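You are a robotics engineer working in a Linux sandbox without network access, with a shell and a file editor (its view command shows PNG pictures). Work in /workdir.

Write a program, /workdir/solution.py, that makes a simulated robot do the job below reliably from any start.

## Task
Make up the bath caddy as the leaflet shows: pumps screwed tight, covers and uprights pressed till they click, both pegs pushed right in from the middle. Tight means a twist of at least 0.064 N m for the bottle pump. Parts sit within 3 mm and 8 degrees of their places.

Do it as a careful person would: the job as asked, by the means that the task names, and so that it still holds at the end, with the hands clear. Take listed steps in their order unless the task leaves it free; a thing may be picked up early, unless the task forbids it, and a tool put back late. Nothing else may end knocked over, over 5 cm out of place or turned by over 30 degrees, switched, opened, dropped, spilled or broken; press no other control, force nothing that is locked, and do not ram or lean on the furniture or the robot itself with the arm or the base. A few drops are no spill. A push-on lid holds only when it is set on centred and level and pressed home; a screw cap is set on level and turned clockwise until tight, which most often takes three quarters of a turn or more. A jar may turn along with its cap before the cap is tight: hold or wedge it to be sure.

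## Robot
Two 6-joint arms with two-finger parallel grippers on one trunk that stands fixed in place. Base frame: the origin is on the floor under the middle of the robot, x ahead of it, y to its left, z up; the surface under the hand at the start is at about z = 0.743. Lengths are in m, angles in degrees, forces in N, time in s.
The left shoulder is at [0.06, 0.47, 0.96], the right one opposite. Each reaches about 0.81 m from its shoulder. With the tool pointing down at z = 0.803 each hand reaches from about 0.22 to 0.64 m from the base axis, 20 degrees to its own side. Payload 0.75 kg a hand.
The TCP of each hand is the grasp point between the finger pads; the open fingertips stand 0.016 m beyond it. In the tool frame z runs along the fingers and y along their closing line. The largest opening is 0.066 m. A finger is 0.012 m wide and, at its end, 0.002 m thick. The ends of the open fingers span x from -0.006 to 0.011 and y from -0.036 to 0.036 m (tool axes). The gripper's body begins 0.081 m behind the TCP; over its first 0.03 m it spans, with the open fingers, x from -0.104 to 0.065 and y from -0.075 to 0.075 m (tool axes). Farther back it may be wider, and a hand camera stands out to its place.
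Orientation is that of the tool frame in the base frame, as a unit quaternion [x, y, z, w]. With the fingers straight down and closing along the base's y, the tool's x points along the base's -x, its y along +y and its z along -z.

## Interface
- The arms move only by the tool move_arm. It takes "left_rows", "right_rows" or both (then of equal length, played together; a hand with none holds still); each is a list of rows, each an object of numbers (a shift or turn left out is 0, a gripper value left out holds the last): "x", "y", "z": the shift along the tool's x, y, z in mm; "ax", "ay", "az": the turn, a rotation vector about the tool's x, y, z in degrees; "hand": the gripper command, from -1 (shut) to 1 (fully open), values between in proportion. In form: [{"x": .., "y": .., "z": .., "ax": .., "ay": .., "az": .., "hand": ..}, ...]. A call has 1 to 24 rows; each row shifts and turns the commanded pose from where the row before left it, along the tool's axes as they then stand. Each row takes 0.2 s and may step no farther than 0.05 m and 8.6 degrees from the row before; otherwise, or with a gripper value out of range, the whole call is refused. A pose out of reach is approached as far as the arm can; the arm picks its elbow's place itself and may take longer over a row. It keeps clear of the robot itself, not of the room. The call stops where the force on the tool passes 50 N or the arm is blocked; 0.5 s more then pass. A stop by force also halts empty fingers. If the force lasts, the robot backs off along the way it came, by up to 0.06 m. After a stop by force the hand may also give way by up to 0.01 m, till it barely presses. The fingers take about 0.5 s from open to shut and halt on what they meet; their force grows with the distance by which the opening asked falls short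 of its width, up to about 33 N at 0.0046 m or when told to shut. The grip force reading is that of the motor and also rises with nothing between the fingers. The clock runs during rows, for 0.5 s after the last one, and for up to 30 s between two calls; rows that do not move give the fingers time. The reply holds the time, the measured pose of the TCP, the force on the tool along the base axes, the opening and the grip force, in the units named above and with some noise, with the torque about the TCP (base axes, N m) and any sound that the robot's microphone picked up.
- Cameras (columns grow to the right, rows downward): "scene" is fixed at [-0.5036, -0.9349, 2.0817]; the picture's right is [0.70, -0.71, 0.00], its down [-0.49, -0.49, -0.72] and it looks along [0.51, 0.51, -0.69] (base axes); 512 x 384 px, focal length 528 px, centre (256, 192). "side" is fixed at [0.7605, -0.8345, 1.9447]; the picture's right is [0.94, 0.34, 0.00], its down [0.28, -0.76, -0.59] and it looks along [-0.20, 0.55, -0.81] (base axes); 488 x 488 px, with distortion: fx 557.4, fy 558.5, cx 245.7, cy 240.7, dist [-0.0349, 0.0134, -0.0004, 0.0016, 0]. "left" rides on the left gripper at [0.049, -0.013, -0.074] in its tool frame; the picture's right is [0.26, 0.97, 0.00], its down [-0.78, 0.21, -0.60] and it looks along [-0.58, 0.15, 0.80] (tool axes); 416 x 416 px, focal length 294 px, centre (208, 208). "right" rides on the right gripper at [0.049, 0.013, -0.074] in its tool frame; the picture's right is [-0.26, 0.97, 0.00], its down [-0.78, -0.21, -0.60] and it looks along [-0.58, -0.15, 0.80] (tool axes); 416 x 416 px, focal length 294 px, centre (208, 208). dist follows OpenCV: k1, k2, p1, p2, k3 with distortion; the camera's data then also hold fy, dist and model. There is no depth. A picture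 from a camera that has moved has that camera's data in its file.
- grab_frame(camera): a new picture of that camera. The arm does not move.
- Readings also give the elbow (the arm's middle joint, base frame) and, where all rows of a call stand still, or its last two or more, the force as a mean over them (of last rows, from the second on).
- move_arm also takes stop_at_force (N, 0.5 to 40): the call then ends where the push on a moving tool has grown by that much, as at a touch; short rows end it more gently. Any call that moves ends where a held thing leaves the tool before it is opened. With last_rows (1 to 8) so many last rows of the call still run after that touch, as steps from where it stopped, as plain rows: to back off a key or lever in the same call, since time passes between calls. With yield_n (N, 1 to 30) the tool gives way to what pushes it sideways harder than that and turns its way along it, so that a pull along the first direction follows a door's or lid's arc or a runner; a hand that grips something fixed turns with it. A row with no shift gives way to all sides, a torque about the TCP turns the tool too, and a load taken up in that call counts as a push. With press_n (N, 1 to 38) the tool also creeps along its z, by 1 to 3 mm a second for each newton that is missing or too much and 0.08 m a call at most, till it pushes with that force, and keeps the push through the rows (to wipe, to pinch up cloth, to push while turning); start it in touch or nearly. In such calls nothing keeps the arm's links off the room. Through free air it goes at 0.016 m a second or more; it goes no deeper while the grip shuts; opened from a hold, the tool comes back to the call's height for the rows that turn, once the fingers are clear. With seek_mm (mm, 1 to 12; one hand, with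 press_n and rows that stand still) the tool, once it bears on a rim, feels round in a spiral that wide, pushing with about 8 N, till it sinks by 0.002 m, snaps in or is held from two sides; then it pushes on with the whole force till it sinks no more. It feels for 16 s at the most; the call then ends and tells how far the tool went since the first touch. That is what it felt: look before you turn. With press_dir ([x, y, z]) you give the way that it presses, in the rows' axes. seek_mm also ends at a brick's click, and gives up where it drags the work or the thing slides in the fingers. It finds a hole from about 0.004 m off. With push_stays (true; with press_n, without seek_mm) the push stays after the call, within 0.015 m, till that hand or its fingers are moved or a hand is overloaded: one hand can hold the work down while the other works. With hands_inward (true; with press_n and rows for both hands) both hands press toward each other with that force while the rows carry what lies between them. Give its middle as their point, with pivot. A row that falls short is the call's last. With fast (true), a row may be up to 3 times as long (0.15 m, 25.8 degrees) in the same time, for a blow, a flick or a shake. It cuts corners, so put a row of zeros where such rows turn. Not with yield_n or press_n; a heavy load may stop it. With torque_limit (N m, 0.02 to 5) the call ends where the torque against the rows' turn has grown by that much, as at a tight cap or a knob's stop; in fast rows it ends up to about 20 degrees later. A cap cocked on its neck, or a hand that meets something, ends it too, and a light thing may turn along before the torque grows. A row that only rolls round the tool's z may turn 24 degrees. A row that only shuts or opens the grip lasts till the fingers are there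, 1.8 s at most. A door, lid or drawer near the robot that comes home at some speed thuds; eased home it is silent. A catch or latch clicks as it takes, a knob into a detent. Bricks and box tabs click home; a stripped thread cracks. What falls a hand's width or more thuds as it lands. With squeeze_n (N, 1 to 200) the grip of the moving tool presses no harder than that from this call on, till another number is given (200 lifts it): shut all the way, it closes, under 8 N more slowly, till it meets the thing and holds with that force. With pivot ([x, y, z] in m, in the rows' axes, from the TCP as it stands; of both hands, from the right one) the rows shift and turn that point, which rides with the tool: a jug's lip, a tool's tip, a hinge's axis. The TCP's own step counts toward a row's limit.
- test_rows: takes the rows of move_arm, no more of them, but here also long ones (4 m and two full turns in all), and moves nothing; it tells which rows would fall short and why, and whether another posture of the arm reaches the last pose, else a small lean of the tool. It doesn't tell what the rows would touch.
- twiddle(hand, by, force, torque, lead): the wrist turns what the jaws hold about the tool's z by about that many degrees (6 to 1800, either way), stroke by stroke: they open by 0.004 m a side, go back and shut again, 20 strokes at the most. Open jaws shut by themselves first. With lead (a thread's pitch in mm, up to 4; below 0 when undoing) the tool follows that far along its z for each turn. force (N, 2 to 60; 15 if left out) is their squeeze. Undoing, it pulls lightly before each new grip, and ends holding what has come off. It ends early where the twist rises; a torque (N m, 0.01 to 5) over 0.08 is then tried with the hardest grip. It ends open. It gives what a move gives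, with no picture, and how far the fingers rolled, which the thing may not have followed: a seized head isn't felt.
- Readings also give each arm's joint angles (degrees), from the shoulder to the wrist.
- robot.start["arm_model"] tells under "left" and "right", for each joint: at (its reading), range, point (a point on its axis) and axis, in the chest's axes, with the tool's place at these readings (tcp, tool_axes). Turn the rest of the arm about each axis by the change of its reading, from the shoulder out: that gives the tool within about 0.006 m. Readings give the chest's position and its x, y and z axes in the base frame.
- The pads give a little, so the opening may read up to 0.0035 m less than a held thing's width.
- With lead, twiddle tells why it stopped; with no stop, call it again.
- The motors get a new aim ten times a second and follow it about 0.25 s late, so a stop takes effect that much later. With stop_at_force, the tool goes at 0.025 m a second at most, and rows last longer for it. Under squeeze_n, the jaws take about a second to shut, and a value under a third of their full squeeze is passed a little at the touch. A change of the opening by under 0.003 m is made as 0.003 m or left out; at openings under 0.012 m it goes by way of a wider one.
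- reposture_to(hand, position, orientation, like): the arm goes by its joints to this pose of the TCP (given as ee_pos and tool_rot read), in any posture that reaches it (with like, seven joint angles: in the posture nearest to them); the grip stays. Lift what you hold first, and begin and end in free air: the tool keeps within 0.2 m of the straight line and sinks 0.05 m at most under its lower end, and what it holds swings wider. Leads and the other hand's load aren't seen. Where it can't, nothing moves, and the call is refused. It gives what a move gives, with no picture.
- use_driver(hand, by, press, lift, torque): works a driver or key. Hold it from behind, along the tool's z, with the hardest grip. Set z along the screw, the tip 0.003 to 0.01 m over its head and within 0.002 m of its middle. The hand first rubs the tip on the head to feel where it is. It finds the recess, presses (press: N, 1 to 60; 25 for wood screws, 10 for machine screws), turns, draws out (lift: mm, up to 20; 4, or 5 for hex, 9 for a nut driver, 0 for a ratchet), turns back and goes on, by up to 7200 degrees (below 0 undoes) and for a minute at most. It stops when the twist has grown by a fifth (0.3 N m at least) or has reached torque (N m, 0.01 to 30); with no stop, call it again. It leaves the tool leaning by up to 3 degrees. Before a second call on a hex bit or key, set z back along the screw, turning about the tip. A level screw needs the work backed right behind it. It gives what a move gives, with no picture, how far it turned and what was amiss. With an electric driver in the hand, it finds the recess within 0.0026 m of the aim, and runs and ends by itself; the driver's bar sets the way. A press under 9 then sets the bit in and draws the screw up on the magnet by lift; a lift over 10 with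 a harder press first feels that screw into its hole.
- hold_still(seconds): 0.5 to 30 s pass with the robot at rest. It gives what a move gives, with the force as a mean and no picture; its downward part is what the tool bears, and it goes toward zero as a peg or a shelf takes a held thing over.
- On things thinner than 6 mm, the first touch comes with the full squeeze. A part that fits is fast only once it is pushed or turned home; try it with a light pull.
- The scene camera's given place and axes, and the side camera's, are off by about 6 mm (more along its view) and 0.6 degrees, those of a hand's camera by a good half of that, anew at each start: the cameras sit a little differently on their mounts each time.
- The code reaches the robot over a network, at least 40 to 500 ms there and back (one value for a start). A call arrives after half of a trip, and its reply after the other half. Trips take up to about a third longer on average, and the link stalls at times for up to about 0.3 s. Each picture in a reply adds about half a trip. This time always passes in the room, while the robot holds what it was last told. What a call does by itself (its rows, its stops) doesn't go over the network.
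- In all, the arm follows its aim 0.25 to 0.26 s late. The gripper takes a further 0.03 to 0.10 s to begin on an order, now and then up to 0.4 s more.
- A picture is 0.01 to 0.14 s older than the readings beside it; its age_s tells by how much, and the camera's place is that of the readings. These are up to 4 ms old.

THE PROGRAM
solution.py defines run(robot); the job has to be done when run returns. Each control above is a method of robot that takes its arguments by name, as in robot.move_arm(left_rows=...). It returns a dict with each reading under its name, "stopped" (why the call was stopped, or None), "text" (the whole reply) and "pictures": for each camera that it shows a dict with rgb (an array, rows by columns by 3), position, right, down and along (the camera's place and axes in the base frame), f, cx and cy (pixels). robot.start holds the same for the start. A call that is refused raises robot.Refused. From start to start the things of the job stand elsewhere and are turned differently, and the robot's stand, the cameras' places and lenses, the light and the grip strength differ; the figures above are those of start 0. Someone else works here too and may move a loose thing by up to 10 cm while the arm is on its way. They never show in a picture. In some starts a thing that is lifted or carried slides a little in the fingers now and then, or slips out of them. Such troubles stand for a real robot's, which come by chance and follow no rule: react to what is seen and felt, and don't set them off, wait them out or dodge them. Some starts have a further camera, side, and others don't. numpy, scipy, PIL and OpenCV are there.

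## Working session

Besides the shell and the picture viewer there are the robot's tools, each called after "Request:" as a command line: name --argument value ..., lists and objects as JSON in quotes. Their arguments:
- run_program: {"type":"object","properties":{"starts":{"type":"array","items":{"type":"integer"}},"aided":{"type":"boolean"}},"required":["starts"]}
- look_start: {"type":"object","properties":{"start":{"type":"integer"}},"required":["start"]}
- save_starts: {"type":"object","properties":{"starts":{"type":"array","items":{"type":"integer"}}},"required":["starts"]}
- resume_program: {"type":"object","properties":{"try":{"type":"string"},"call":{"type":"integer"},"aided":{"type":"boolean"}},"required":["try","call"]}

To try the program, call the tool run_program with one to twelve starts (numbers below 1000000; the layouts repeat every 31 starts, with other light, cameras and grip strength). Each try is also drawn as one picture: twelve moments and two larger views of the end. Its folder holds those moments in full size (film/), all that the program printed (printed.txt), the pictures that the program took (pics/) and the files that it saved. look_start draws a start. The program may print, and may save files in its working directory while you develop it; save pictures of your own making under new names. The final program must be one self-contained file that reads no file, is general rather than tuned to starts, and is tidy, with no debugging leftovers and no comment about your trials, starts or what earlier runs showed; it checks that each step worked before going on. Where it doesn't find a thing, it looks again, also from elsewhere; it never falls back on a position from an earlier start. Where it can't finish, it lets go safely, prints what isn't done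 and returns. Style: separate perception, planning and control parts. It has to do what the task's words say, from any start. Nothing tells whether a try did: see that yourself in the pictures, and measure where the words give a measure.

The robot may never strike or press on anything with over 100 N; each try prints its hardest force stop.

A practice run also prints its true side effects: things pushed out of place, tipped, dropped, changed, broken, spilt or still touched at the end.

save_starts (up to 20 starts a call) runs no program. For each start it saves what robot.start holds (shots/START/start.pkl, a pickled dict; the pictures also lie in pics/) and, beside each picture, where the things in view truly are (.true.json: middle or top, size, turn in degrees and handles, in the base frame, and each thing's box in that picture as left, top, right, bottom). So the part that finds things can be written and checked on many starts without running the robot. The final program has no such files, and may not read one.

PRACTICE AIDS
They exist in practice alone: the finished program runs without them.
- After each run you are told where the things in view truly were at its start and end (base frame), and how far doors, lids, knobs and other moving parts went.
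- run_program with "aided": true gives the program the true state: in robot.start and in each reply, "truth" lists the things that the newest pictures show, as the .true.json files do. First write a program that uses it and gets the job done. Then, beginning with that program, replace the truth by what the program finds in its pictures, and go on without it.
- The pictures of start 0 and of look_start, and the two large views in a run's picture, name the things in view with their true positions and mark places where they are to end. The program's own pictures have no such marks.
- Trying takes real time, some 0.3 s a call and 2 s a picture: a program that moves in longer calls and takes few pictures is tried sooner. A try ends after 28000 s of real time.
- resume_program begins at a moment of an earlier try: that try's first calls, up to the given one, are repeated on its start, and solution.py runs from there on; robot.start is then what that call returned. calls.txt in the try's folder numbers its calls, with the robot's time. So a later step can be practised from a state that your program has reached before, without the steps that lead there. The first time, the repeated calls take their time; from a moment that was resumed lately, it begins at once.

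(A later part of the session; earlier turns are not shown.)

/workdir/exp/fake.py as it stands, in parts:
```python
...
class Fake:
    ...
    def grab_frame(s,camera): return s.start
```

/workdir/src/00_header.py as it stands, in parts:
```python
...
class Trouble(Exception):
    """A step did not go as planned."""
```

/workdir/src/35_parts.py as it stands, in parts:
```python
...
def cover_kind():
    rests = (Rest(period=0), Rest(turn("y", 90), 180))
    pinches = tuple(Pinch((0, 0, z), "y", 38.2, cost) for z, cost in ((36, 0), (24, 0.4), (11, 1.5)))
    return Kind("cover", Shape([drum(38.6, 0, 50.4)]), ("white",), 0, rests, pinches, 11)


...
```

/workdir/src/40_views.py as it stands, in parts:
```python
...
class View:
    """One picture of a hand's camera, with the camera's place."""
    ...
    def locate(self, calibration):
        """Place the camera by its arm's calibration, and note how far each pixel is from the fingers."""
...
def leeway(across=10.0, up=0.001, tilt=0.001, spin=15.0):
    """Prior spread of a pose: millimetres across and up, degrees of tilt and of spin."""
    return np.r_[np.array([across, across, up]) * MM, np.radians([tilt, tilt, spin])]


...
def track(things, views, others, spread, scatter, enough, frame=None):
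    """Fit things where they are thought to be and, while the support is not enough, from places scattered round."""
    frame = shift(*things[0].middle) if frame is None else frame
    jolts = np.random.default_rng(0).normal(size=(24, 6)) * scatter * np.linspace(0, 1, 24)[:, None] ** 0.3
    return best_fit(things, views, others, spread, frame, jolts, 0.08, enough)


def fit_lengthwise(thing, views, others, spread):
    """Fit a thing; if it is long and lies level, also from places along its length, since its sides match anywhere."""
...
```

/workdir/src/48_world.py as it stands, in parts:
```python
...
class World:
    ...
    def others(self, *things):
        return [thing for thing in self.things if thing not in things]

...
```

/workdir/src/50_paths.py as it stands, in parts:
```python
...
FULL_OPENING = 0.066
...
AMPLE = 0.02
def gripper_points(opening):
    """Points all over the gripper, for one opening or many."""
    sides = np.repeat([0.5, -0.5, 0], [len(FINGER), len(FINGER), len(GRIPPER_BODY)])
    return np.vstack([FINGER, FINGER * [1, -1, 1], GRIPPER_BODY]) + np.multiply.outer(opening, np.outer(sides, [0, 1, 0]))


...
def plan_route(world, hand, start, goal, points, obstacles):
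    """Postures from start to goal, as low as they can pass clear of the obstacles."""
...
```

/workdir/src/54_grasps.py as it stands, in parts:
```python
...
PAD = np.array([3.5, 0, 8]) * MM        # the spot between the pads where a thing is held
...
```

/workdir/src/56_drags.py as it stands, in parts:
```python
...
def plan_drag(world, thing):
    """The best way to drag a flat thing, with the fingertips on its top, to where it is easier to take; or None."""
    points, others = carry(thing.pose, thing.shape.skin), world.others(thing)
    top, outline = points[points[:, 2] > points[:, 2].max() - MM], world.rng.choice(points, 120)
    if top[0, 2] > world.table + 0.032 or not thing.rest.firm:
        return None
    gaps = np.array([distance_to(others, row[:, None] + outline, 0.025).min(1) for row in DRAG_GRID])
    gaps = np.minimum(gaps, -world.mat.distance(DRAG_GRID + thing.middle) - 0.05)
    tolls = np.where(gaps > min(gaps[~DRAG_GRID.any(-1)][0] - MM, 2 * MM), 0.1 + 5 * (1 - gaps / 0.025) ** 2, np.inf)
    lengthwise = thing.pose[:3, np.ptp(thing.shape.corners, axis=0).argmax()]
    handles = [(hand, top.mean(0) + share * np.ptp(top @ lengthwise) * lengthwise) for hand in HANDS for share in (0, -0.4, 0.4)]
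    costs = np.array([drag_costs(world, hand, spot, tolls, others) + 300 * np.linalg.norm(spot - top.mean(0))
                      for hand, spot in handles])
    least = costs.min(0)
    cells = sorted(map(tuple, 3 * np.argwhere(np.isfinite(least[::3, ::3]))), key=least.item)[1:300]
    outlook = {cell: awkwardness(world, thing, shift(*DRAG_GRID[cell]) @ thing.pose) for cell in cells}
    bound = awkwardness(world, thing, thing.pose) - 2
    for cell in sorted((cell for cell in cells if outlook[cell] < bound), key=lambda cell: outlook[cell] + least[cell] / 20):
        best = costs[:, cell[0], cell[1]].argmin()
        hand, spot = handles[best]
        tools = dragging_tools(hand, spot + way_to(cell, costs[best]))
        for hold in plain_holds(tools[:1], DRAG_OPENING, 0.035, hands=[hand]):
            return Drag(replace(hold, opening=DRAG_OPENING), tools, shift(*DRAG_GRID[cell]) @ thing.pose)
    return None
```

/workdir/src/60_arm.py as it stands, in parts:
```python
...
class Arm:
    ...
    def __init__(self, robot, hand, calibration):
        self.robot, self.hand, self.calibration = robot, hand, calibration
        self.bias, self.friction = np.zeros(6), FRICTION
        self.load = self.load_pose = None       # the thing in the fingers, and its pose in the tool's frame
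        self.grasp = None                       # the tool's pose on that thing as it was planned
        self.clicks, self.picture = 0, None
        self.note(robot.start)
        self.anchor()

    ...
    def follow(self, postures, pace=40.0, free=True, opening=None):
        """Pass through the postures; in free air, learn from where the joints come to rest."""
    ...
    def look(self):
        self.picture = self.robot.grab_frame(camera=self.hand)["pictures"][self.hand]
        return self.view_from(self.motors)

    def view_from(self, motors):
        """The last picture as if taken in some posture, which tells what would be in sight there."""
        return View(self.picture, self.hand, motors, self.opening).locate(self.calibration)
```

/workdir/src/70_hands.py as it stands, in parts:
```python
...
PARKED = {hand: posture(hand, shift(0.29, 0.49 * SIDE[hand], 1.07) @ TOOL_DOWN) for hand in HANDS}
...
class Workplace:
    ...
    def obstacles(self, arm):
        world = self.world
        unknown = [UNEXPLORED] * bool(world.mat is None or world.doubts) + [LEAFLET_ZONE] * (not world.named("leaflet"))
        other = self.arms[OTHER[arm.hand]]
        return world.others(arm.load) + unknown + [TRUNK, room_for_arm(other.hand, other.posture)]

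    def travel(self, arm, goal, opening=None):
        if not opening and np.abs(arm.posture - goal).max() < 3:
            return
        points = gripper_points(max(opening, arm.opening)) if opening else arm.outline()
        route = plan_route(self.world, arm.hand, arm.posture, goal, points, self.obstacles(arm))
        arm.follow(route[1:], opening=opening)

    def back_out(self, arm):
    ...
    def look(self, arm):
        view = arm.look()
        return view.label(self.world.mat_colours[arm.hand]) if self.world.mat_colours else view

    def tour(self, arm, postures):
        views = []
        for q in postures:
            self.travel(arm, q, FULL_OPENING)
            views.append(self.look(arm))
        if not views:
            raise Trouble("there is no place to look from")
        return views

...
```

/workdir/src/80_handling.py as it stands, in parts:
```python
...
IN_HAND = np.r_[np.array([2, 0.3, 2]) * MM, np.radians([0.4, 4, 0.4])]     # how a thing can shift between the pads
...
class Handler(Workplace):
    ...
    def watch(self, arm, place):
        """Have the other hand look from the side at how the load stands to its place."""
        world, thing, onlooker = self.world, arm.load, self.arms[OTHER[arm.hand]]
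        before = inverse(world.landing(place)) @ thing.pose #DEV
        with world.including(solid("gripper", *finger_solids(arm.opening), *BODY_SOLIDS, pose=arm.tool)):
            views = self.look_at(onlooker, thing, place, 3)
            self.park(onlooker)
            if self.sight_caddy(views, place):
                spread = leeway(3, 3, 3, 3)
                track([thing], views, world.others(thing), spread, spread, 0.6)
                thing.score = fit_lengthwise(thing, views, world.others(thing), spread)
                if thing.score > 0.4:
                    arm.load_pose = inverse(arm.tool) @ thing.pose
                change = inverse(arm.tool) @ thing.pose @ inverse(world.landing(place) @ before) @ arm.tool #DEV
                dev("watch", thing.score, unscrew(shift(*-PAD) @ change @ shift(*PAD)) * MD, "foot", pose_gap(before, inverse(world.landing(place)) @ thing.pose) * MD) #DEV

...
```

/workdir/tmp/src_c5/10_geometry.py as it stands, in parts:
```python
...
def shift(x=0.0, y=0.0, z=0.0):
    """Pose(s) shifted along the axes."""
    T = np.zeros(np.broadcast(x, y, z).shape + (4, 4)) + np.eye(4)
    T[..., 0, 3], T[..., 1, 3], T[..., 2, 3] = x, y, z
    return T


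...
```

View /workdir/tmp/m.png

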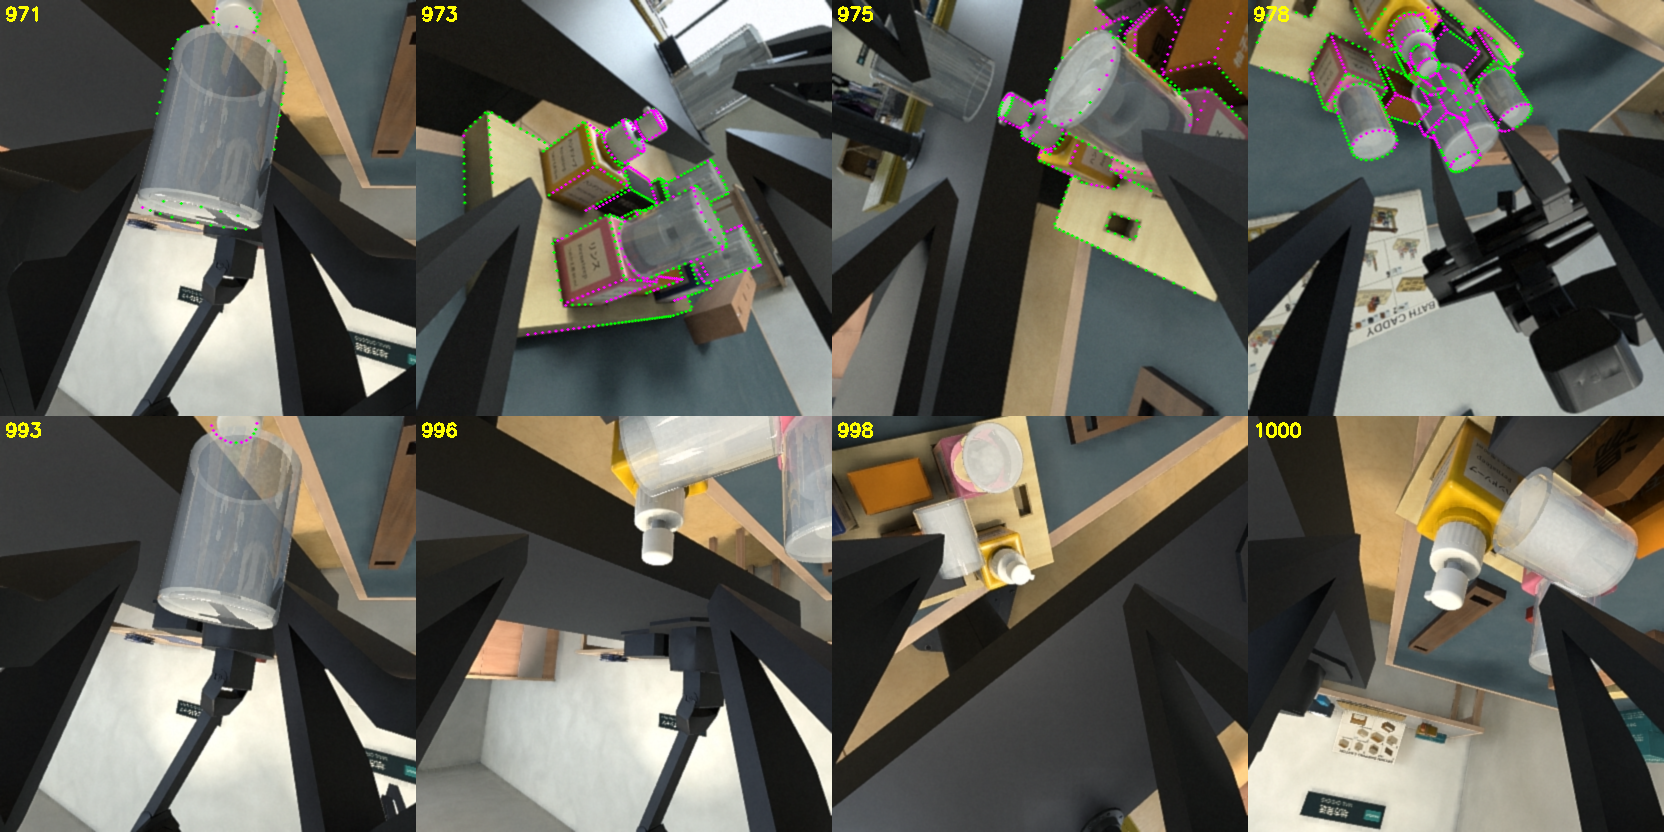

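```bash
cd /workdir && for f in runs/0[23]*/log.txt; do awk -v f=$f '/MOVE/{m=($4=="cover")?$6:""} /shut/{ if(m!=""){n=NF; printf "%s:%.1f ", m, $(n-1)-$n}} /bottom/{ if(m!="") printf "(b%s) ", $6}' $f; done | fold -w 200; echo; cat src/50_paths.py
```

```text
0:-0.8 (b0.5) 9:-1.3 (b4.5) 11:-0.5 (b-0.8) 8:-0.5 (b0.5) 6:-0.5 (b-0.1) 7:-0.3 (b4.2) 0:-1.5 (b-1.2) 0:-0.8 (b0.5) 6:-1.5 (b5.1) 10:-0.4 13:-1.0 8:-1.5 (b0.6) 4:-1.1 (b-0) 11:-1.5 6:-1.4 8:-1.5 (b4.2
) 7:-0.4 0:-0.4 (b0.1) 10:-0.3 (b3.6) 8:-0.3 (b4.8) 10:-0.3 (b3.8) 63:-0.3 (b4.4) 11:-0.4 34:-0.4 (b-0.5) 10:-0.4 (b-0.2) 8:-0.4 (b0.5) 6:-1.0 (b6.7) 0:-1.5 (b-0.8) 34:-0.4 (b5.3) 12:-0.9 10:-1.1 (b0.
2) 2:-1.5 (b0.7) 2:-0.6 (b3.5) 4:-0.9 (b3.1) 12:-0.3 8:-1.2 (b4.7) 13:-0.3 7:-0.9 (b0) 13:-0.7 8:-0.4 (b3.1) 0:-0.5 2:-1.5 (b-0.8) 7:-0.6 (b5.3) 9:-1.4 2:-0.5 (b3.1) 2:-0.6 (b5.1) 4:-0.3 (b0.4) 12:-0.
3 8:-0.6 (b3.8) 13:-0.6 7:-1.4 (b4.5) 
# ======================================================================================================
# Planning: clearance, routes and viewpoints
# ======================================================================================================

FULL_OPENING = 0.066
FINGER = skin(finger_solids(0.0)[1::2], 8)
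BODY_SOLIDS = [block((-30, 27), 160, (-103, -67)), block((33, 73), 70, (-103, -61)),
               block((-109, -30), 52, (-135, -80)), block(70, 80, (-225, -103))]
GRIPPER_BODY = skin(BODY_SOLIDS, 22)
TRUNK = solid("trunk", block((-200, 170), 1240, (0, 835)), block((-200, 80), 400, (0, 2000)),
              *(drum(170, -160, 40, 8) + shoulder(hand) / MM for hand in HANDS))
FAR_SIDE = solid("far side of the table", block((700, 1200), 1600, (0, 1060)))
AMPLE = 0.02


def gripper_points(opening):
    """Points all over the gripper, for one opening or many."""
    sides = np.repeat([0.5, -0.5, 0], [len(FINGER), len(FINGER), len(GRIPPER_BODY)])
    return np.vstack([FINGER, FINGER * [1, -1, 1], GRIPPER_BODY]) + np.multiply.outer(opening, np.outer(sides, [0, 1, 0]))


def room_for_arm(hand, q):
    """The room round an arm's gripper and forearm that the other arm keeps out of."""
    frames = link_frames(hand, q)
    forearm = np.vstack([block(90, 90, (-45, 45)) + (inverse(frames[-1]) @ joint)[:3, 3] / MM for joint in frames[2:4]])
    return solid("arm", block((-125, 90), 190, (-250, -45)), block(80, 150, (-45, 30)), forearm, pose=frames[-1])


def clearance(world, hand, postures, points, obstacles):
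    """For each posture, how far the forearm and points that ride with the tool stay from the obstacles.

    The table's height is known so well that a millimetre over it counts for five.
    """
    frames = link_frames(hand, postures)
    points = carry(frames[-1], points)
    gaps = np.minimum(distance_to(obstacles, points, AMPLE), 5 * (points[..., 2] - world.table)).min(-1)
    forearm = np.linspace(frames[2][..., :3, 3], frames[3][..., :3, 3], 8, axis=-2)
    return np.minimum(gaps, np.minimum(distance_to(obstacles, forearm, 0.07), forearm[..., 2] - world.table).min(-1) - 0.05)


def raised(hand, q, points, height, fold):
    """The posture with the elbow folded further and the shoulder lifted till the points clear the height."""
    q = q + np.array([0, -0.5, 1, 0, 0, 0]) * np.clip(150 - q[2], 0, fold)
    while q[1] > -60 and carry(forward(hand, q), points)[:, 2].min() < height:
        q = q - [0, 2, 0, 0, 0, 0]
    return q


def rounded(hand, corners):
    """Evenly spaced postures through the corners, with the bends smoothed."""
    postures, marks = measure_path(hand, np.array(corners), 15, 5)
    postures = respace(postures, marks, np.linspace(0, marks[-1], int(marks[-1]) + 3))
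    for _ in range(3):
        postures[1:-1] = (postures[:-2] + postures[1:-1] + postures[2:]) / 3
    return postures


def shortfall(world, hand, path, points, obstacles):
    """By how much a path comes nearer to the obstacles than it need, given how near its ends are."""
    gaps = clearance(world, hand, path, points, obstacles)
    ramp = np.arange(len(path)) * 0.003 - 0.003
    return np.max(np.minimum(np.minimum(gaps[0] + ramp, gaps[-1] + ramp[::-1]), 0.9 * AMPLE) - gaps)


def plan_route(world, hand, start, goal, points, obstacles):
    """Postures from start to goal, as low as they can pass clear of the obstacles."""
    routes = []
    for height, fold in ((0, 0), (0.10, 0), (0.15, 0), (0.22, 0), (0.15, 25), (0.22, 25), (0.28, 0), (0.15, 50),
                         (0.22, 50), (0.28, 30), (0.34, 50), (0.28, 75)):
        ends = [raised(hand, q, points, world.table + height, fold) for q in (start, goal)]
        path = rounded(hand, [start, *ends, goal])
        routes.append((shortfall(world, hand, path, points, obstacles), path))
        if routes[-1][0] <= 0:
            break
    lack, path = min(routes, key=lambda route: route[0])
    if lack > AMPLE:
        raise Trouble(f"the {hand} arm has no clear way")
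    return path


def lookouts(world, hand, targets, distances, lowest, obstacles):
    """A few hundred clear postures whose cameras aim at the targets from a range of distances and elevations."""
    rng, count, points = world.rng, 6000, gripper_points(FULL_OPENING)[::2]
    cameras = (shift(*targets[rng.integers(len(targets), size=count)].T) @ turn("z", rng.uniform(0, 360, count))
               @ turn("y", rng.uniform(lowest, 90, count)) @ shift(-rng.uniform(*distances, count)) @ turn("y", 90)
               @ turn("z", rng.uniform(0, 360, count)) @ turn("x", -14))
    postures = posture(hand, cameras @ inverse(world.calibration[hand].mount))
    plain = (np.abs(postures[:, 0] + 25 * SIDE[hand]) < 55) & (postures[:, 1] > -35) & (np.abs(postures[:, 3]) < 100)
    postures = postures[plain & (joint_margin(postures) > 6)][:900]
    return postures[clearance(world, hand, postures, points, obstacles + [FAR_SIDE]) > 0.9 * AMPLE][:400]


def sight_lines(world, hand, postures, targets):
    """For each posture and target, the line to the camera, and whether it shows between the open fingers."""
    cameras = forward(hand, postures) @ world.calibration[hand].mount
    local = carry(inverse(cameras), targets)
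    across, down = np.abs(local[..., 0]) / np.abs(local[..., 2]), local[..., 1] / np.abs(local[..., 2])
    seen = (local[..., 2] > 0) & (across < 0.66) & (np.abs(down) < 0.66) & ((down < -0.3) | (across < 0.25))
    return cameras[:, None, :3, 3] - targets, seen


def plan_views(world, hand, postures, targets, screens, count, start, variety):
    """Some of the postures, in a short tour, that show all the targets past the screens from several sides.

    With variety, postures unlike those already chosen are preferred; without it, those near the start.
    """
    lines, seen = sight_lines(world, hand, postures, targets)
    for row, line in zip(seen, lines):
        row[row] = unhidden(targets[row], targets[0] + line[0], screens)
    gains = seen / np.linalg.norm(lines, axis=-1)
    appeal = np.ones(len(postures)) if variety else 1 / (400 + np.linalg.norm(postures - start, axis=1))
    chosen = []
    for _ in range(min(count, len(postures))):
        best = np.argmax(gains.sum(1) * appeal)
        chosen.append(postures[best])
        gains *= np.where(seen[best], np.clip(angle_between(lines, lines[best]) / 60, 0.15, 0.6), 1)
        appeal *= np.clip(np.linalg.norm((postures - postures[best]) / [60, 60, 60, 60, 60, 120], axis=1), 0, 1) ** variety
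    return short_tour(start, chosen)


def short_tour(start, postures):
    def length(tour):
        return np.linalg.norm(np.diff([start, *tour], axis=0) * [2, 2, 1.5, 1, 1, 1], axis=1).sum()

    tour = sorted(postures, key=lambda q: q[5])
    for i, j in list(itertools.combinations(range(len(tour) + 1), 2)) * 4:
        tour = min(tour, tour[:i] + tour[i:j][::-1] + tour[j:], key=length)
    return tour
```

```bash
cd /workdir && sed -n 1,95p src/40_views.py; cat exp/redet.py exp/plan.py
```

```text
# ======================================================================================================
# Perception: pictures, and fitting models to their edges
# ======================================================================================================

# Tints against the mat: log red over green, log blue over green, and log brightness.
TINTS = {
    "mat": [(0, 0, 0), (0, 0, -0.5), (-0.05, 0.02, -1.0)],
    "white": [(0.17, -0.12, 0.7), (0.13, -0.08, 0.3)],
    "black": [(0.14, -0.08, -0.35), (0.14, -0.08, -0.9)],
    "wood": [(0.3, -0.4, 0.7), (0.36, -0.62, 0.4), (0.36, -0.55, 0.0)],
    "brown": [(0.39, -0.25, -0.1), (0.35, -0.3, -0.7)],
    "orange": [(0.6, -0.85, 0.2), (0.58, -0.5, 0.2), (0.65, -1.15, 0.0)],
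    "red": [(0.85, -0.25, -0.1), (0.95, -0.5, -0.3)],
    "yellow": [(0.35, -1.15, 0.1), (0.4, -1.8, -0.2)],
    "green": [(-0.25, -0.65, -0.3)],
    "pink": [(0.66, 0.06, 0.2)],
    "blue": [(-0.08, 0.42, -0.45), (-0.4, 0.42, -0.7), (-0.2, 0.2, -0.2)],
}
LABELS = ["unseen", *TINTS]
TINT_WEIGHT = np.float32([1.0, 0.8, 0.25])


def log_colour(rgb):
    return np.log(rgb.astype(np.float32) + 12) @ np.float32([[1, -1, 0], [0, -1, 1], [1 / 3] * 3]).T


def sample(image, pixels, method=cv2.INTER_LINEAR):
    """The image's values at an array of (column, row) places."""
    flat = pixels.reshape(len(pixels), -1, 2).astype(np.float32)
    return cv2.remap(image, flat, None, method).reshape(pixels.shape[:-1] + image.shape[2:])


class View:
    """One picture of a hand's camera, with the camera's place."""

    def __init__(self, picture, hand, motors, opening):
        self.image = cv2.GaussianBlur(np.asarray(picture["rgb"], np.uint8), (0, 0), 0.6)
        self.focal, self.centre = picture["f"], np.array([picture["cx"], picture["cy"]]) - 0.5
        self.hand, self.motors, self.opening = hand, motors, opening
        self.labels = None

    def locate(self, calibration):
        """Place the camera by its arm's calibration, and note how far each pixel is from the fingers."""
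        free = np.zeros(self.image.shape[:2], np.uint8)
        free[1:-1, 1:-1] = 1
        self.place(calibration.mount)
        for corners in finger_solids(self.opening):
            cv2.fillConvexPoly(free, cv2.convexHull(self.project(corners * MM).round().astype(np.int32)), 0)
        self.room = np.clip(cv2.distanceTransform(free, cv2.DIST_L2, 3) - 3, 0, 255).astype(np.uint8)
        return self.place(calibration.tool(self.motors) @ calibration.mount)

    def place(self, camera):
        self.camera, self.to_camera, self.eye = camera, inverse(camera), camera[:3, 3]
        return self

    def project(self, points):
        local = carry(self.to_camera, points)
        return local[..., :2] / np.maximum(local[..., 2:], 0.004) * self.focal + self.centre

    def room_at(self, points):
        return sample(self.room, self.project(points), cv2.INTER_NEAREST)

    def label(self, mat):
        """Name each pixel's colour, given the mat's colour in this camera."""
        tint = log_colour(self.image) - np.float32(mat)
        on_mat = (np.abs(tint[..., :2]).max(-1) < 0.04) & (self.room > 0)
        if on_mat.mean() > 0.05:
            tint[..., 2] -= np.clip(np.percentile(tint[on_mat, 2], 60), -0.35, 0.35)
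        centres = np.float32([tint for tints in TINTS.values() for tint in tints]) * TINT_WEIGHT
        owners = np.uint8([LABELS.index(name) for name, tints in TINTS.items() for _ in tints])
        nearness = (tint * TINT_WEIGHT).reshape(-1, 3) @ centres.T - 0.5 * np.sum(centres ** 2, 1)
        self.labels = owners[nearness.argmax(1)].reshape(self.room.shape) * (self.room > 0)
        return self


def mat_colour(views, table):
    """The colour of the bluish mat in one camera's pictures of the table."""
    ground = np.array([(x, y, table) for x in np.arange(0.35, 0.75, 0.02) for y in np.arange(-0.5, 0.5, 0.02)])
    colours = np.vstack([log_colour(sample(view.image, view.project(ground)))[view.room_at(ground) > 0]
                         for view in views])
    blueness = colours[:, 1] - colours[:, 0]
    return np.median(colours[np.abs(blueness - np.percentile(blueness, 70)) < 0.08], 0)


def unhidden(points, eye, things):
    """Which of the points can be seen from the eye past the things."""
    seen = np.ones(len(points), bool)
    if not len(points):
        return seen
    points = points + unit(eye - points) * 3.5 * MM
    middle = points.mean(0)
    spread = np.linalg.norm(points - middle, axis=1).max()
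    for thing in things:
        offset, sight = thing.middle - middle, unit(eye - middle)
        if np.linalg.norm(offset - sight * max(offset @ sight, 0)) < spread + thing.shape.radius:
# redo the detection on stored surveys; writes runs/<run>/world.pkl anew when asked with +
exec(open('/workdir/exp/dev.py').read())
for r in sys.argv[1:]:
    save=r.endswith('+'); r=r.rstrip('+'); w,views=survey_of(r); old=w.things; w.things=[w.base]; w.doubts=[]; t0=time.time()
    w.take_stock(views)
    moved=[t.kind.name for t in w.things if min([np.linalg.norm(o.middle-t.middle) for o in old if o.kind.name==t.kind.name],default=1)>(.012 if t.kind.name=='leaflet' else .004)]
    print(r,' '.join(f'{t.kind.name[:3]}{t.score*100:.0f}' for t in w.things if t.score<.66),'lack',[k for k in KINDS if w.lacking(KINDS[k])],'moved',moved,'%.0fs'%(time.time()-t0))
    if save: world_to(w,f'/workdir/runs/{r}/world.pkl',**w.extra)
exec(open('/workdir/exp/dev.py').read())
for f in sorted(glob.glob('/workdir/src/[5-9]*.py')): exec(compile(open(f).read(),f,'exec'))
run_=sys.argv[1]; w=world_from(f'/workdir/runs/{run_}/world.pkl'); out=run_+':'; t0=time.time(); TRIES=4
w.base.pose=max(w.base.pose@turn("z",[0,180]),key=lambda p:p[0,0]-p[1,0])
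def tilt(h): return '%.0f'%angle_between(h.tool[:3,2],-UP)
def say(s):
    global out; out+=s
def dev(*a):
    if a[0]=='TROUBLE' and not out.endswith(str(a[1])): say(' !'+str(a[1]))
def checkpoint(j,t): say(' '+str(t).split()[-1][:3])
class A: pass
class Dry(Job):
    def __init__(s): s.world=w; s.setbacks=(Trouble,); s.finished=set(); s.arms={h:A() for h in HANDS}; A.clicks=0; s.under_way=None
    def tidy_up(s): pass
    def search(s): say(' STUCK'); raise StopIteration
    def carry_out(s,m,place=None):
        say((':' if place else ' ['+m.thing.kind.name+']')+f"{m.take.hand[0].upper()}{tilt(m.take)}"+(f"({m.take.cost:.0f}/{m.cost:.0f})" if m.cost>6 else ''))
        m.thing.pose=m.destination; m.thing.rest=min(m.thing.kind.rests,key=lambda r:abs(r.attitude[2,2]-m.destination[2,2])); return A if place and m.final else None
    def drag(s,t,d): say(' DRAG(%s %d)'%(t.kind.name,len(d.tools))); t.pose=d.outcome
    def inspect(s,*a): return True
    def screw_tight(s,t): h,x=plan_stroke(w,t); say(f'/{x:.0f}' if x<320 else ''); t.pose=w.seat(t.place); return True
    def press_home(s,t): h=plan_press(w,t); say(f'/{tilt(h)}' if h.tool[2,2]>-.99 else ''); return True
    def squeeze_home(s,t): t.pose=w.seat(t.place); h=plan_squeeze(w,t); say(f'/{tilt(h)}' if h.tool[2,2]>-.99 else ''); return True
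    def complete(s,p):
        try: return Job.complete(s,p)
        except StopIteration:
            for t in w.loose:
                if t.kind.name==p.part: say(fmt3(t.middle)); t.place=p; t.pose=w.seat(p); break
            s.finished.add(p); return True
fmt3=lambda p:'(%.2f,%.2f,%.2f)'%tuple(p)
import builtins
def print(*a):
    if not str(a[0]).startswith('Trying'): builtins.print(*a)
Dry().make_up_caddy()
print(out,'t%.0f'%(time.time()-t0))
```

```bash
cd /workdir && sed -n 95,245p src/40_views.py
```

```text
        if np.linalg.norm(offset - sight * max(offset @ sight, 0)) < spread + thing.shape.radius:
            to_thing = inverse(thing.pose)
            seen[seen] = ~thing.shape.hides(carry(to_thing, points[seen]), carry(to_thing, eye))
    return seen


class Edges:
    """The edges that a view shows within some pixels of where a thing's model puts them."""

    def __init__(self, view, thing, others, reach):
        self.view, self.thing = view, thing
        index, outline = thing.shape.edges_facing(carry(inverse(thing.pose), view.eye))
        points = carry(thing.pose, thing.shape.points[index])
        seen = view.room_at(points) > min(reach, 3)
        seen[seen] = unhidden(points[seen], view.eye, [thing] + [other for other in others if other is not thing])
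        self.index, self.outline = index[seen], outline[seen]
        self.count = len(self.index)
        if self.count:
            self._search(points[seen], reach)

    def _search(self, points, reach):
        pixels = self.view.project(points)
        tangents = self.thing.shape.tangents[self.index] @ self.thing.pose[:3, :3].T
        along = unit(self.view.project(points + tangents * MM) - pixels)
        self.across = along[:, ::-1] * [1, -1]
        steps = np.arange(-reach - 1, reach + 1.01, 0.5)
        line = pixels[:, None] + self.across[:, None] * steps[:, None]
        before, on, after = (sample(self.view.image, line + along[:, None] * k).astype(np.float32) for k in (-1, 0, 1))
        profile = (before + on + after) / 3
        slope = np.linalg.norm(profile[:, 2:] - profile[:, :-2], axis=2)
        skew = np.linalg.norm(after - before, axis=2)[:, 2:-2] / 2
        left, centre, right = slope[:, :-2], slope[:, 1:-1], slope[:, 2:]
        peaks = centre * ((centre >= left) & (centre >= right) & (centre > 1.5 * skew))
        best = np.arange(self.count), (peaks / (1 + (steps[2:-2] / reach) ** 2)).argmax(1)
        fine = 0.25 * (left - right)[best] / np.minimum((left - 2 * centre + right)[best], -1e-6)
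        self.pixels = pixels + self.across * (steps[2:-2][best[1]] + np.clip(fine, -0.3, 0.3))[:, None]
        self.weight = np.clip((peaks[best] - 3) / 7, 0, 1)

    def linearised(self):
        """The model's points, the gradients of their pixel positions across the edges, and the misses."""
        view = self.view
        points = carry(self.thing.pose, self.thing.shape.points[self.index])
        local = carry(view.to_camera, points)
        pixels = local[:, :2] / local[:, 2:] * view.focal
        pulls = np.c_[self.across * view.focal, -np.sum(self.across * pixels, 1)] / local[:, 2:]
        return points, pulls @ view.camera[:3, :3].T, np.sum((self.pixels - view.centre - pixels) * self.across, 1)

    def hits(self):
        """For each point, how surely the picture has an edge within a pixel or half a millimetre of it."""
        _, pulls, miss = self.linearised()
        return self.weight * (np.abs(miss) < np.maximum(1.0, 0.6 * MM * np.linalg.norm(pulls, axis=1)))


def find_edges(views, things, others, reach):
    found = (Edges(view, thing, others, reach) for view in views for thing in things)
    return [edges for edges in found if edges.count > 3]


def edge_support(found):
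    """The share of the modelled edges that the pictures bear out; outlines count most."""
    if not found:
        return 0.0
    importance = np.concatenate([np.where(edges.outline, 1.0, 0.4) for edges in found])
    return float(np.concatenate([edges.hits() for edges in found]) @ importance / (importance.sum() + 5))


def robust_step(system, miss, weight, tolerance, spread, so_far):
    """One Gauss-Newton step that discounts outliers; spread is the prior's, so_far the way already gone."""
    step = np.zeros(system.shape[1])
    for slack in (3, 1.5, 1, 1):
        trust = weight / (1 + ((miss - system @ step) / (tolerance * slack)) ** 2)
        normal = system.T @ (system * trust[:, None]) + np.diag(spread ** -2.0)
        step = np.linalg.solve(normal, system.T @ (trust * miss) - so_far / spread ** 2)
    return step


def leeway(across=10.0, up=0.001, tilt=0.001, spin=15.0):
    """Prior spread of a pose: millimetres across and up, degrees of tilt and of spin."""
    return np.r_[np.array([across, across, up]) * MM, np.radians([tilt, tilt, spin])]


def move_together(things, motion):
    """Move things as one body; a round thing alone is not spun about its axis, since no picture shows that."""
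    for thing in things:
        pose = screw(unscrew(motion @ thing.pose))
        if len(things) == 1 and not thing.kind.period:
            pose[:3, :3] = (swing(thing.pose[:3, 2], pose[:3, 2]) @ thing.pose)[:3, :3]
        thing.pose = pose


def fit_things(things, views, others, spread, reaches=(5, 3, 2), frame=None):
    """Move the things, as one body, onto the edges in the views; returns the edges' support.

    The spread holds along and about the axes of the frame, by default an upright one in the first thing's middle.
    """
    frame = shift(*things[0].middle) if frame is None else frame
    so_far, found = np.zeros(6), []
    for reach in reaches:
        found = find_edges(views, things, [*things, *others], reach)
        if not found:
            break
        points, pulls, miss = map(np.concatenate, zip(*(edges.linearised() for edges in found)))
        blur = np.hypot(0.9, 0.4 * MM * np.linalg.norm(pulls, axis=1))
        points, pulls = carry(inverse(frame), points), pulls @ frame[:3, :3] / blur[:, None]
        weight = np.concatenate([edges.weight for edges in found])
        step = robust_step(np.c_[pulls, np.cross(points, pulls)], miss / blur, weight, reach / 4, spread, so_far)
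        so_far += step
        move_together(things, frame @ screw(step) @ inverse(frame))
    return edge_support(found)


def best_fit(things, views, others, spread, frame, jolts, handicap, enough=1.0):
    """Fit things from one jolted start after another until the support is enough, and keep the best fit."""
    start, best = things[0].pose, (-1.0, 0.0, None)
    for jolt in jolts:
        move_together(things, frame @ screw(jolt) @ inverse(frame) @ start @ inverse(things[0].pose))
        support = fit_things(things, views, others, spread, (9, 5, 3, 2), frame)
        best = max(best, (support - handicap * jolt.any(), support, things[0].pose), key=lambda trial: trial[0])
        if best[1] >= enough:
            break
    move_together(things, best[2] @ inverse(things[0].pose))
    return best[1]


def track(things, views, others, spread, scatter, enough, frame=None):
    """Fit things where they are thought to be and, while the support is not enough, from places scattered round."""
    frame = shift(*things[0].middle) if frame is None else frame
    jolts = np.random.default_rng(0).normal(size=(24, 6)) * scatter * np.linspace(0, 1, 24)[:, None] ** 0.3
    return best_fit(things, views, others, spread, frame, jolts, 0.08, enough)


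def fit_lengthwise(thing, views, others, spread):
    """Fit a thing; if it is long and lies level, also from places along its length, since its sides match anywhere."""
    extent = np.ptp(thing.shape.corners, axis=0)
    along = thing.pose[:3, extent.argmax()]
    slender = extent.max() > 3 * np.median(extent) and abs(along[2]) < 0.4
    jolts = np.outer((0, 8, -8, 16, -16, 24, -24, 34, -34) if slender else 0, np.r_[along[:2] * MM, np.zeros(4)])
    return best_fit([thing], views, others, spread, shift(*thing.middle), jolts, 0.015)


def best_views(thing, views, count):
    """The views that show most of a thing, from close by and from different sides."""
    points = carry(thing.pose, thing.shape.points[::max(1, len(thing.shape.points) // 30)])
    sights = np.array([view.eye for view in views]) - thing.middle
    merit = np.array([np.mean(view.room_at(points) > 1) for view in views]) / np.linalg.norm(sights, axis=1)
    chosen = []
    while len(chosen) < count and merit.max() > 0:
        chosen.append(merit.argmax())
        merit *= np.clip(angle_between(sights, sights[chosen[-1]]) / 25, 0.3, 1)
        merit[chosen[-1]] = 0
    return [views[i] for i in chosen]
```

```bash
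cd /workdir && cat src/44_detect.py
```

```text
# ======================================================================================================
# Perception: finding things
# ======================================================================================================

WORK_AREA = np.array([[0.18, -0.72], [0.92, 0.72]])
CELL = 2.5 * MM
LEVELS = np.array([5, 12, 21, 33, 46, 58, 74, 92])


class ColourGrid:
    """For cells on levels over the table, how many views show each colour there."""

    def __init__(self, views, table, known, area=WORK_AREA):
        self.views, self.table, self.corner = views, table, area[0]
        self.screens = [carry(thing.pose, corners) for thing in known for corners in thing.shape.solids]
        self.size = tuple(int(n) for n in (area[1] - area[0]) / CELL)
        self._counts = {}

    def counts(self, height):
        if height not in self._counts:
            counts = np.zeros((len(LABELS), self.size[0] * self.size[1]), np.uint8)
            for view in self.views:
                flat = flatten(view, view.labels, self.corner, self.size, CELL, self.table + height, cv2.INTER_NEAREST)
                self._blank_hidden(flat, view.eye, self.table + height)
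                cells = np.flatnonzero(flat)
                counts[flat.flat[cells], cells] += 1
            self._counts[height] = counts.reshape(len(LABELS), *self.size[::-1])
        return self._counts[height]

    def _blank_hidden(self, flat, eye, z):
        for corners in self.screens:
            if corners[:, 2].max() > z:
                stretch = (eye[2] - z) / np.maximum(eye[2] - np.maximum(corners[:, 2:], z), 0.04)
                shadow = (eye[:2] + (corners[:, :2] - eye[:2]) * stretch - self.corner) / CELL
                cv2.fillConvexPoly(flat, cv2.convexHull(shadow.round().astype(np.int32)), 0)

    def share(self, colours, height):
        counts = self.counts(height)
        matching = counts[[LABELS.index(colour) for colour in colours]].sum(0, dtype=np.float32)
        return matching / (counts.sum(0, dtype=np.float32) + 0.7)

    def filled(self, colours, height):
        """How likely each cell lies inside something of these colours: no view sees the mat through it."""
        return self.share(colours, height) * np.clip(1 - 2.5 * self.share(["mat"], height), 0, 1)


def find_mat(grid):
    """The mat, as a tall block that has everything on the table inside it."""
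    mask = cv2.morphologyEx(np.uint8(grid.share(["mat"], 0.0) > 0.6), cv2.MORPH_OPEN, np.ones((7, 7)))
    patches, _ = ndimage.label(cv2.dilate(mask, np.ones((9, 9))))
    patches *= mask
    sizes = np.bincount(patches.ravel())
    cells = np.argwhere((sizes[patches] > sizes[1:].max() / 4) & (patches > 0))[:, ::-1]
    centre, size, yaw = cv2.minAreaRect(np.float32(cells * CELL + grid.corner))
    return solid("mat", block(*np.array(size) / MM, 2000), pose=shift(*centre, grid.table) @ turn("z", yaw))


def find_leaflet(grid):
    """The leaflet on its stand, if the line shows along which its white foot meets the mat."""
    paper = grid.share(["white", "wood"], 9 * MM) - grid.share(["mat"], 9 * MM)
    paper[:, :int((0.55 - grid.corner[0]) / CELL)] = 0
    cells = (np.stack(np.meshgrid(np.arange(101), np.arange(221), 0), -1)[:, :, 0] - [50, 110, 0]) * CELL
    best, leaflet = 0.4, []
    for yaw, width in itertools.product(range(-18, 19), np.arange(0.38, 0.48, 0.015)):
        back, along, _ = np.moveaxis(carry(turn("z", -yaw), cells), -1, 0)
        weights = np.where(back > 0.02, 0.6 * (np.abs(along) < 0.14), np.abs(along) < 0.26) * (back > -0.02) * (back < 0.11)
        pattern = np.where((back > 0) & (np.abs(along) < width / 2), weights, -weights)
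        scores = cv2.matchTemplate(paper, np.float32(pattern / np.abs(pattern).sum()), cv2.TM_CCORR)
        _, score, _, corner = cv2.minMaxLoc(scores)
        if score > best:
            best, pose = score, shift(*(np.add(corner, (50, 110)) * CELL + grid.corner), grid.table) @ turn("z", yaw)
            board = np.vstack([block((-3, 200), width / MM + 15, (0, 1)), block((165, 200), width / MM + 15, (329, 330))])
            leaflet = [(board, pose)]
    find_leaflet.best = best #DEV
    return [solid("leaflet", board, pose=pose) for board, pose in leaflet]


def resting_pose(kind, rest, scale):
    """The pose of a thing that rests with its middle over the origin."""
    corners = carry(rest.attitude, kind.shape.corners)
    return shift(*-corners.mean(0)[:2], rest.lift * MM * scale - corners[:, 2].min()) @ rest.attitude


@functools.cache
def stencil(kind, rest, scale):
    """Points inside and just around a resting thing on a few levels, with weights that sum to zero."""
    to_thing = inverse(resting_pose(kind, rest, scale))
    rng = np.random.default_rng(0)
    corners = carry(inverse(to_thing), kind.shape.corners)
    spots = rng.uniform(corners.min(0)[:2] - 0.012, corners.max(0)[:2] + 0.012, (4000, 2))
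    heights = [h * MM * scale for h in LEVELS if h > rest.hidden and h * MM * scale < corners[:, 2].max()]
    gaps = np.array([kind.shape.distance(carry(to_thing, np.c_[spots, np.full(len(spots), h)])) for h in heights])
    beside = np.minimum.accumulate(gaps[::-1])[::-1]
    used = np.unique(np.linspace(0, len(heights) - 1, 3).round().astype(int))
    rows = []
    for sign, zone in ((1, gaps[used] < 0), (-1, (beside[used] > 0.002) & (beside[used] < 0.01))):
        level, spot = rng.permutation(np.argwhere(zone))[:90].T
        rows.append(np.c_[spots[spot], level, np.full(len(spot), sign / len(spot))])
    return [heights[i] for i in used], np.vstack(rows)


def propose(world, grid, kind, rest, floor, taken, count):
    """The likeliest places of a thing that rests in a given way, by its colours in the grid."""
    heights, points = stencil(kind, rest, world.scale)
    filled = np.array([grid.filled(kind.colours, floor + height) for height in heights])
    for layer, height in zip(filled, heights):
        j, i = np.nonzero(layer > 0.1)
        cells = np.c_[np.c_[i, j] * CELL + grid.corner, np.full(len(i), grid.table + floor + height)]
        layer[j, i] *= (distance_to(taken, cells, 0.002) > 0.001) & (world.mat.distance(cells) < 0) & (reach_to(cells) < 0.83)
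    stride = 2 if kind.shape.radius > 0.08 else 1
    seeds = np.argwhere(cv2.blur(filled.max(0), (5, 5))[::stride, ::stride] > 0.25) * stride
    if not len(seeds):
        return []
    pad = int(np.linalg.norm(points[:, :2], axis=1).max() / CELL) + 2
    filled = np.pad(filled, ((0, 0), (pad, pad), (pad, pad)))
    strides = np.array(filled.strides) // filled.itemsize
    yaws = np.linspace(0, rest.period, max(1, round(rest.period * pad / 200)), endpoint=False)
    scores = np.zeros((len(yaws), len(seeds)), np.float32)
    for row, yaw in zip(scores, yaws):
        spots = (points[:, :2] @ turn("z", yaw)[:2, :2].T / CELL).round()
        offsets = np.c_[points[:, 2], spots[:, ::-1] + pad].astype(int) @ strides
        row[:] = filled.ravel()[(seeds @ strides[1:])[:, None] + offsets] @ points[:, 3].astype(np.float32)
    proposals = []
    while len(proposals) < count and scores.max() > 0.12:
        y, s = np.unravel_index(scores.argmax(), scores.shape)
        place = shift(*seeds[s, ::-1] * CELL + grid.corner, grid.table + floor) @ turn("z", yaws[y])
        proposals.append((scores[y, s], Thing(kind, place @ resting_pose(kind, rest, world.scale), rest)))
        alike = np.abs(wrap(yaws - yaws[y], rest.period or 360)) < 20
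        apart = np.linalg.norm(seeds - seeds[s], axis=1) * CELL
        scores[np.ix_(alike, apart < max(0.012, 0.15 * pad * CELL))] = 0
        scores[:, apart < 0.06] *= 0.88
    return proposals


def racked(world, kind):
    """The things of a kind that the racks' slots could hold, whichever way round the racks are."""
    return [Thing(kind, rack.pose @ shift(x * MM * world.scale) @ resting_pose(kind, rest, world.scale), rest)
            for rack in world.fixtures
            for x in {x * s for name, x in SLOTS.get(rack.kind.name, ()) for s in (-1, 1) if name == kind.name}
            for rest in kind.rests if rest.hidden]


def distance_to(things, points, limit):
    """Each point's distance from the nearest of the things, or the limit if that is less."""
    flat = points.reshape(-1, 3)
    gaps, columns = np.full(len(flat), float(limit)), np.ascontiguousarray(flat.T)
    least, most = columns.min(1, initial=np.inf), columns.max(1, initial=-np.inf)
    for thing in things:
        corners = thing.corners
        low, high = corners.min(0) - limit, corners.max(0) + limit
        if np.all((low < most) & (high > least)):
            near = np.flatnonzero(columns[2] < high[2])
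            for axis in (1, 0):
                values = columns[axis, near]
                near = near[(values > low[axis]) & (values < high[axis])]
            for chunk in np.split(near, np.arange(5000, len(near), 5000)) if len(near) else ():
                gaps[chunk] = np.minimum(gaps[chunk], thing.distance(flat[chunk]))
    return gaps.reshape(points.shape[:-1])


def colour_support(thing, views, others):
    """The shares of a thing's pictured body that show its own colours, and that show the mat."""
    core = carry(thing.pose, thing.shape.core)
    labels = np.concatenate([sample(view.labels, view.project(core), cv2.INTER_NEAREST)
                             * unhidden(core, view.eye, others) for view in views])
    shares = np.bincount(labels, minlength=len(LABELS)) / max(np.count_nonzero(labels), 1)
    return sum(shares[LABELS.index(colour)] for colour in thing.kind.colours), shares[LABELS.index("mat")]


def confirm(thing, views, others):
    """Fit a thing to the views, and score from 0 to 1 how well they bear it out."""
    views = best_views(thing, views, 7)
    thing.score = 0.0
    if not views:
        return 0.0
    spread = leeway() if thing.rest.firm else leeway(10, 1, 4)
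    before, edges = 0.25, fit_things([thing], views, others, spread, (7, 4, 2))
    while edges > before + 0.03:
        before, edges = edges, fit_things([thing], views, others, spread, (4, 3, 2))
    if edges > 0.4:
        edges = fit_lengthwise(thing, views, others, spread)
    own, mat = colour_support(thing, views, others)
    thing.score = edges * min(1.0, 0.3 + own / 0.6) * max(0.0, 1 - mat)
    return thing.score


def streakiness(cover, views, others):
    """How uneven the shades are across a cover's bottom end: its open end shows the streaks inside."""
    radius, outward = cover.shape.corners[:, 0].max(), -cover.pose[:3, 2]
    disc = carry(cover.pose, np.vstack([circle(0.52 * radius * ring, 0, 6 * ring) for ring in (1, 2, 3)]))
    spreads, weights = [0.108], [1.0]
    for view in views:
        sight = view.eye - cover.pose[:3, 3]
        if unit(sight) @ outward > 0.25 and view.room_at(disc).min() > 1 and unhidden(disc, view.eye, others).all():
            spreads.append(log_colour(sample(view.image, view.project(disc)))[:, 2].std())
            weights.append((sight @ outward / (sight @ sight)) ** 2)
    return np.average(spreads, weights=weights)


def end_for_end(thing):
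    """The pose of a thing turned over within its own outline."""
    return thing.pose @ about(thing.shape.middle, turn("x", 180))


def better_way_round(thing, views, others):
    """The thing, or the same turned end for end if the views bear that out better."""
    if thing.kind.name == "cover" and thing.rest.period:
        turned = Thing(thing.kind, end_for_end(thing), thing.rest, thing.score)
        return max(thing, turned, key=lambda cover: streakiness(cover, views, others))
    turned = Thing(thing.kind, about(thing.middle, turn("z", 180)) @ thing.pose, thing.rest)
    return turned if thing.rest.period == 360 and confirm(turned, views, others) > thing.score else thing


def overlaps(thing, others):
    return np.mean(distance_to(others, carry(thing.pose, thing.shape.core), 0.0) < -MM) > 0.3


def detect(world, grid, kind, count, others, floors, hints):
    """Up to count things of a kind in the grid's views, apart from the others; the hints are tried first."""
    proposals = [proposal for floor in floors for rest in kind.rests
                 for proposal in propose(world, grid, kind, rest, floor, others, 20 + 5 * count)]
    proposals = hints + racked(world, kind) + [thing for _, thing in sorted(proposals, key=lambda pair: -pair[0])]
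    rivals = [other for other in others if other is not world.base and kind.name not in dict(SLOTS.get(other.kind.name, ()))]
    tried, found = [], []
    while proposals and len(tried) < 25 + 15 * count and sum(thing.score > 0.6 for thing in found) < count:
        for thing in proposals[:4 + 5 * count]:
            confirm(thing, grid.views, others)
            tried.append(thing)
        del proposals[:4 + 5 * count]
        found = []
        for thing in sorted(tried, key=lambda thing: -thing.score):
            if thing.score > 0.3 and len(found) < count and not overlaps(thing, rivals + found):
                found.append(thing)
    world.runner_up = max([t.score for t in tried if not overlaps(t, found)], default=0) #DEV
    return [better_way_round(thing, grid.views, others) for thing in found]
```

```bash
cd /workdir && export OMP_NUM_THREADS=1 && tools/ed <<'E'
rep('src/35_parts.py','("white",), 0, rests, pinches, 11)','("white",), 0, rests, pinches, 7)')
rep('src/80_handling.py','''                spread = leeway(3, 3, 3, 3)
                track([thing], views, world.others(thing), spread, spread, 0.6)
                thing.score = fit_lengthwise(thing, views, world.others(thing), spread)
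''','''                spread = IN_HAND + leeway(1, 1, 0.1, 0.1)
                track([thing], views, world.others(thing), spread, spread, 0.6, arm.tool @ shift(*PAD))
                thing.score = fit_lengthwise(thing, views, world.others(thing), leeway(3, 1, 0.3, 0.3))
''')
rep('src/56_drags.py','if top[0, 2] > world.table + 0.032 or not thing.rest.firm:','if top[0, 2] > world.table + 0.038 or not thing.kind.period:')
rep('src/70_hands.py','''        views = []
        for q in postures:
            self.travel(arm, q, FULL_OPENING)
            views.append(self.look(arm))
''','''        """Views from those of the postures that the arm can get to, and get away from again."""
        views, points = [], gripper_points(FULL_OPENING)
        for q in postures:
            if all(plan_route(self.world, arm.hand, q, end, points, self.obstacles(arm)) is not None
                   for end in (arm.posture, PARKED[arm.hand])):
                self.travel(arm, q, FULL_OPENING)
                views.append(self.look(arm))
''','''        arm.follow(route[1:], opening=opening)
''','''        if route is None:
            raise Trouble(f"the {arm.hand} arm has no clear way")
        arm.follow(route[1:], opening=opening)
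''')
rep('src/50_paths.py','''    if lack > AMPLE:
        raise Trouble(f"the {hand} arm has no clear way")
    return path
''','''    return path if lack <= AMPLE else None
''','as low as they can pass clear of the obstacles."""','as low as they can pass clear of the obstacles; or None."""')
rep('src/60_arm.py','''        self.picture = self.robot.grab_frame(camera=self.hand)["pictures"][self.hand]
        return self.view_from(self.motors)

    def view_from(self, motors):
        """The last picture as if taken in some posture, which tells what would be in sight there."""
        return View(self.picture, self.hand, motors, self.opening).locate(self.calibration)
''','''        picture = self.robot.grab_frame(camera=self.hand)["pictures"][self.hand]
        return View(picture, self.hand, self.motors, self.opening).locate(self.calibration)
''','self.clicks, self.picture = 0, None','self.clicks = 0')
rep('src/40_views.py','"black": [(0.14, -0.08, -0.35), (0.14, -0.08, -0.9)]','"black": [(0.14, -0.08, -0.35), (0.14, -0.08, -0.9), (0.13, -0.03, -0.55)]')
rep('exp/redet.py',"**w.extra)","**{k:w.extra[k] for k in ('views',) if k in w.extra})")
E
grep -n "picture\b" src/*.py exp/harness.py | grep -v '"""' | head; (python exp/redet.py 032_start21 032_start18+ 032_start22+ 028_start16 032_start19 > tmp/a.txt 2>&1 &  python exp/redet.py 028_start11 028_start12 028_start13 028_start14 032_start17 > tmp/b.txt 2>&1; wait); cat tmp/a.txt tmp/b.txt; python exp/plan.py 032_start19
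```

```text
src/20_kinematics.py:129:def read_camera(picture):
src/20_kinematics.py:130:    axes = np.array([picture["right"], picture["down"], picture["along"]]).T
src/20_kinematics.py:131:    return pose_from(picture["position"], Rotation.from_matrix(axes))
src/40_views.py:36:    def __init__(self, picture, hand, motors, opening):
src/40_views.py:37:        self.image = cv2.GaussianBlur(np.asarray(picture["rgb"], np.uint8), (0, 0), 0.6)
src/40_views.py:38:        self.focal, self.centre = picture["f"], np.array([picture["cx"], picture["cy"]]) - 0.5
src/60_arm.py:180:        picture = self.robot.grab_frame(camera=self.hand)["pictures"][self.hand]
src/60_arm.py:181:        return View(picture, self.hand, self.motors, self.opening).locate(self.calibration)
032_start21 lea0 gre66 blu62 bla52 tok60 lack [] moved [] 26s
032_start18 lea0 gre60 blu59 cov59 lack [] moved ['leaflet', 'token rack', 'upright', 'upright', 'token'] 24s
032_start22 lea0 gre65 blu53 pum50 lack [] moved ['leaflet', 'token rack', 'upright', 'upright', 'token', 'pump'] 28s
028_start16 lea0 blu64 upr60 tok39 lack [] moved ['leaflet'] 27s
032_start19 lea0 blu65 bla61 cov62 cov51 lack [] moved ['leaflet'] 27s
028_start11 lea0 gre59 blu65 bla59 lack [] moved ['handle'] 24s
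028_start12 lea0 lack [] moved [] 24s
028_start13 lea0 gre63 blu53 cov66 cov60 lack [] moved [] 25s
028_start14 lea0 blu60 lack ['pump'] moved [] 26s
032_start17 lea0 blu51 lack ['pump'] moved [] 25s
032_start19: sur tok:R1 soa:R0 soa:R30 bot:L15 bot:R15 bot:L30 bot:L30 pum:L16 pum:L46 pum:L1 pum:L30 cov:L15 cov:R30 cov:L0 cov:L0:R30 upr:R45 upr STUCK(0.74,-0.36,0.76) han:R0 peg:R0 peg:R0 t24
```

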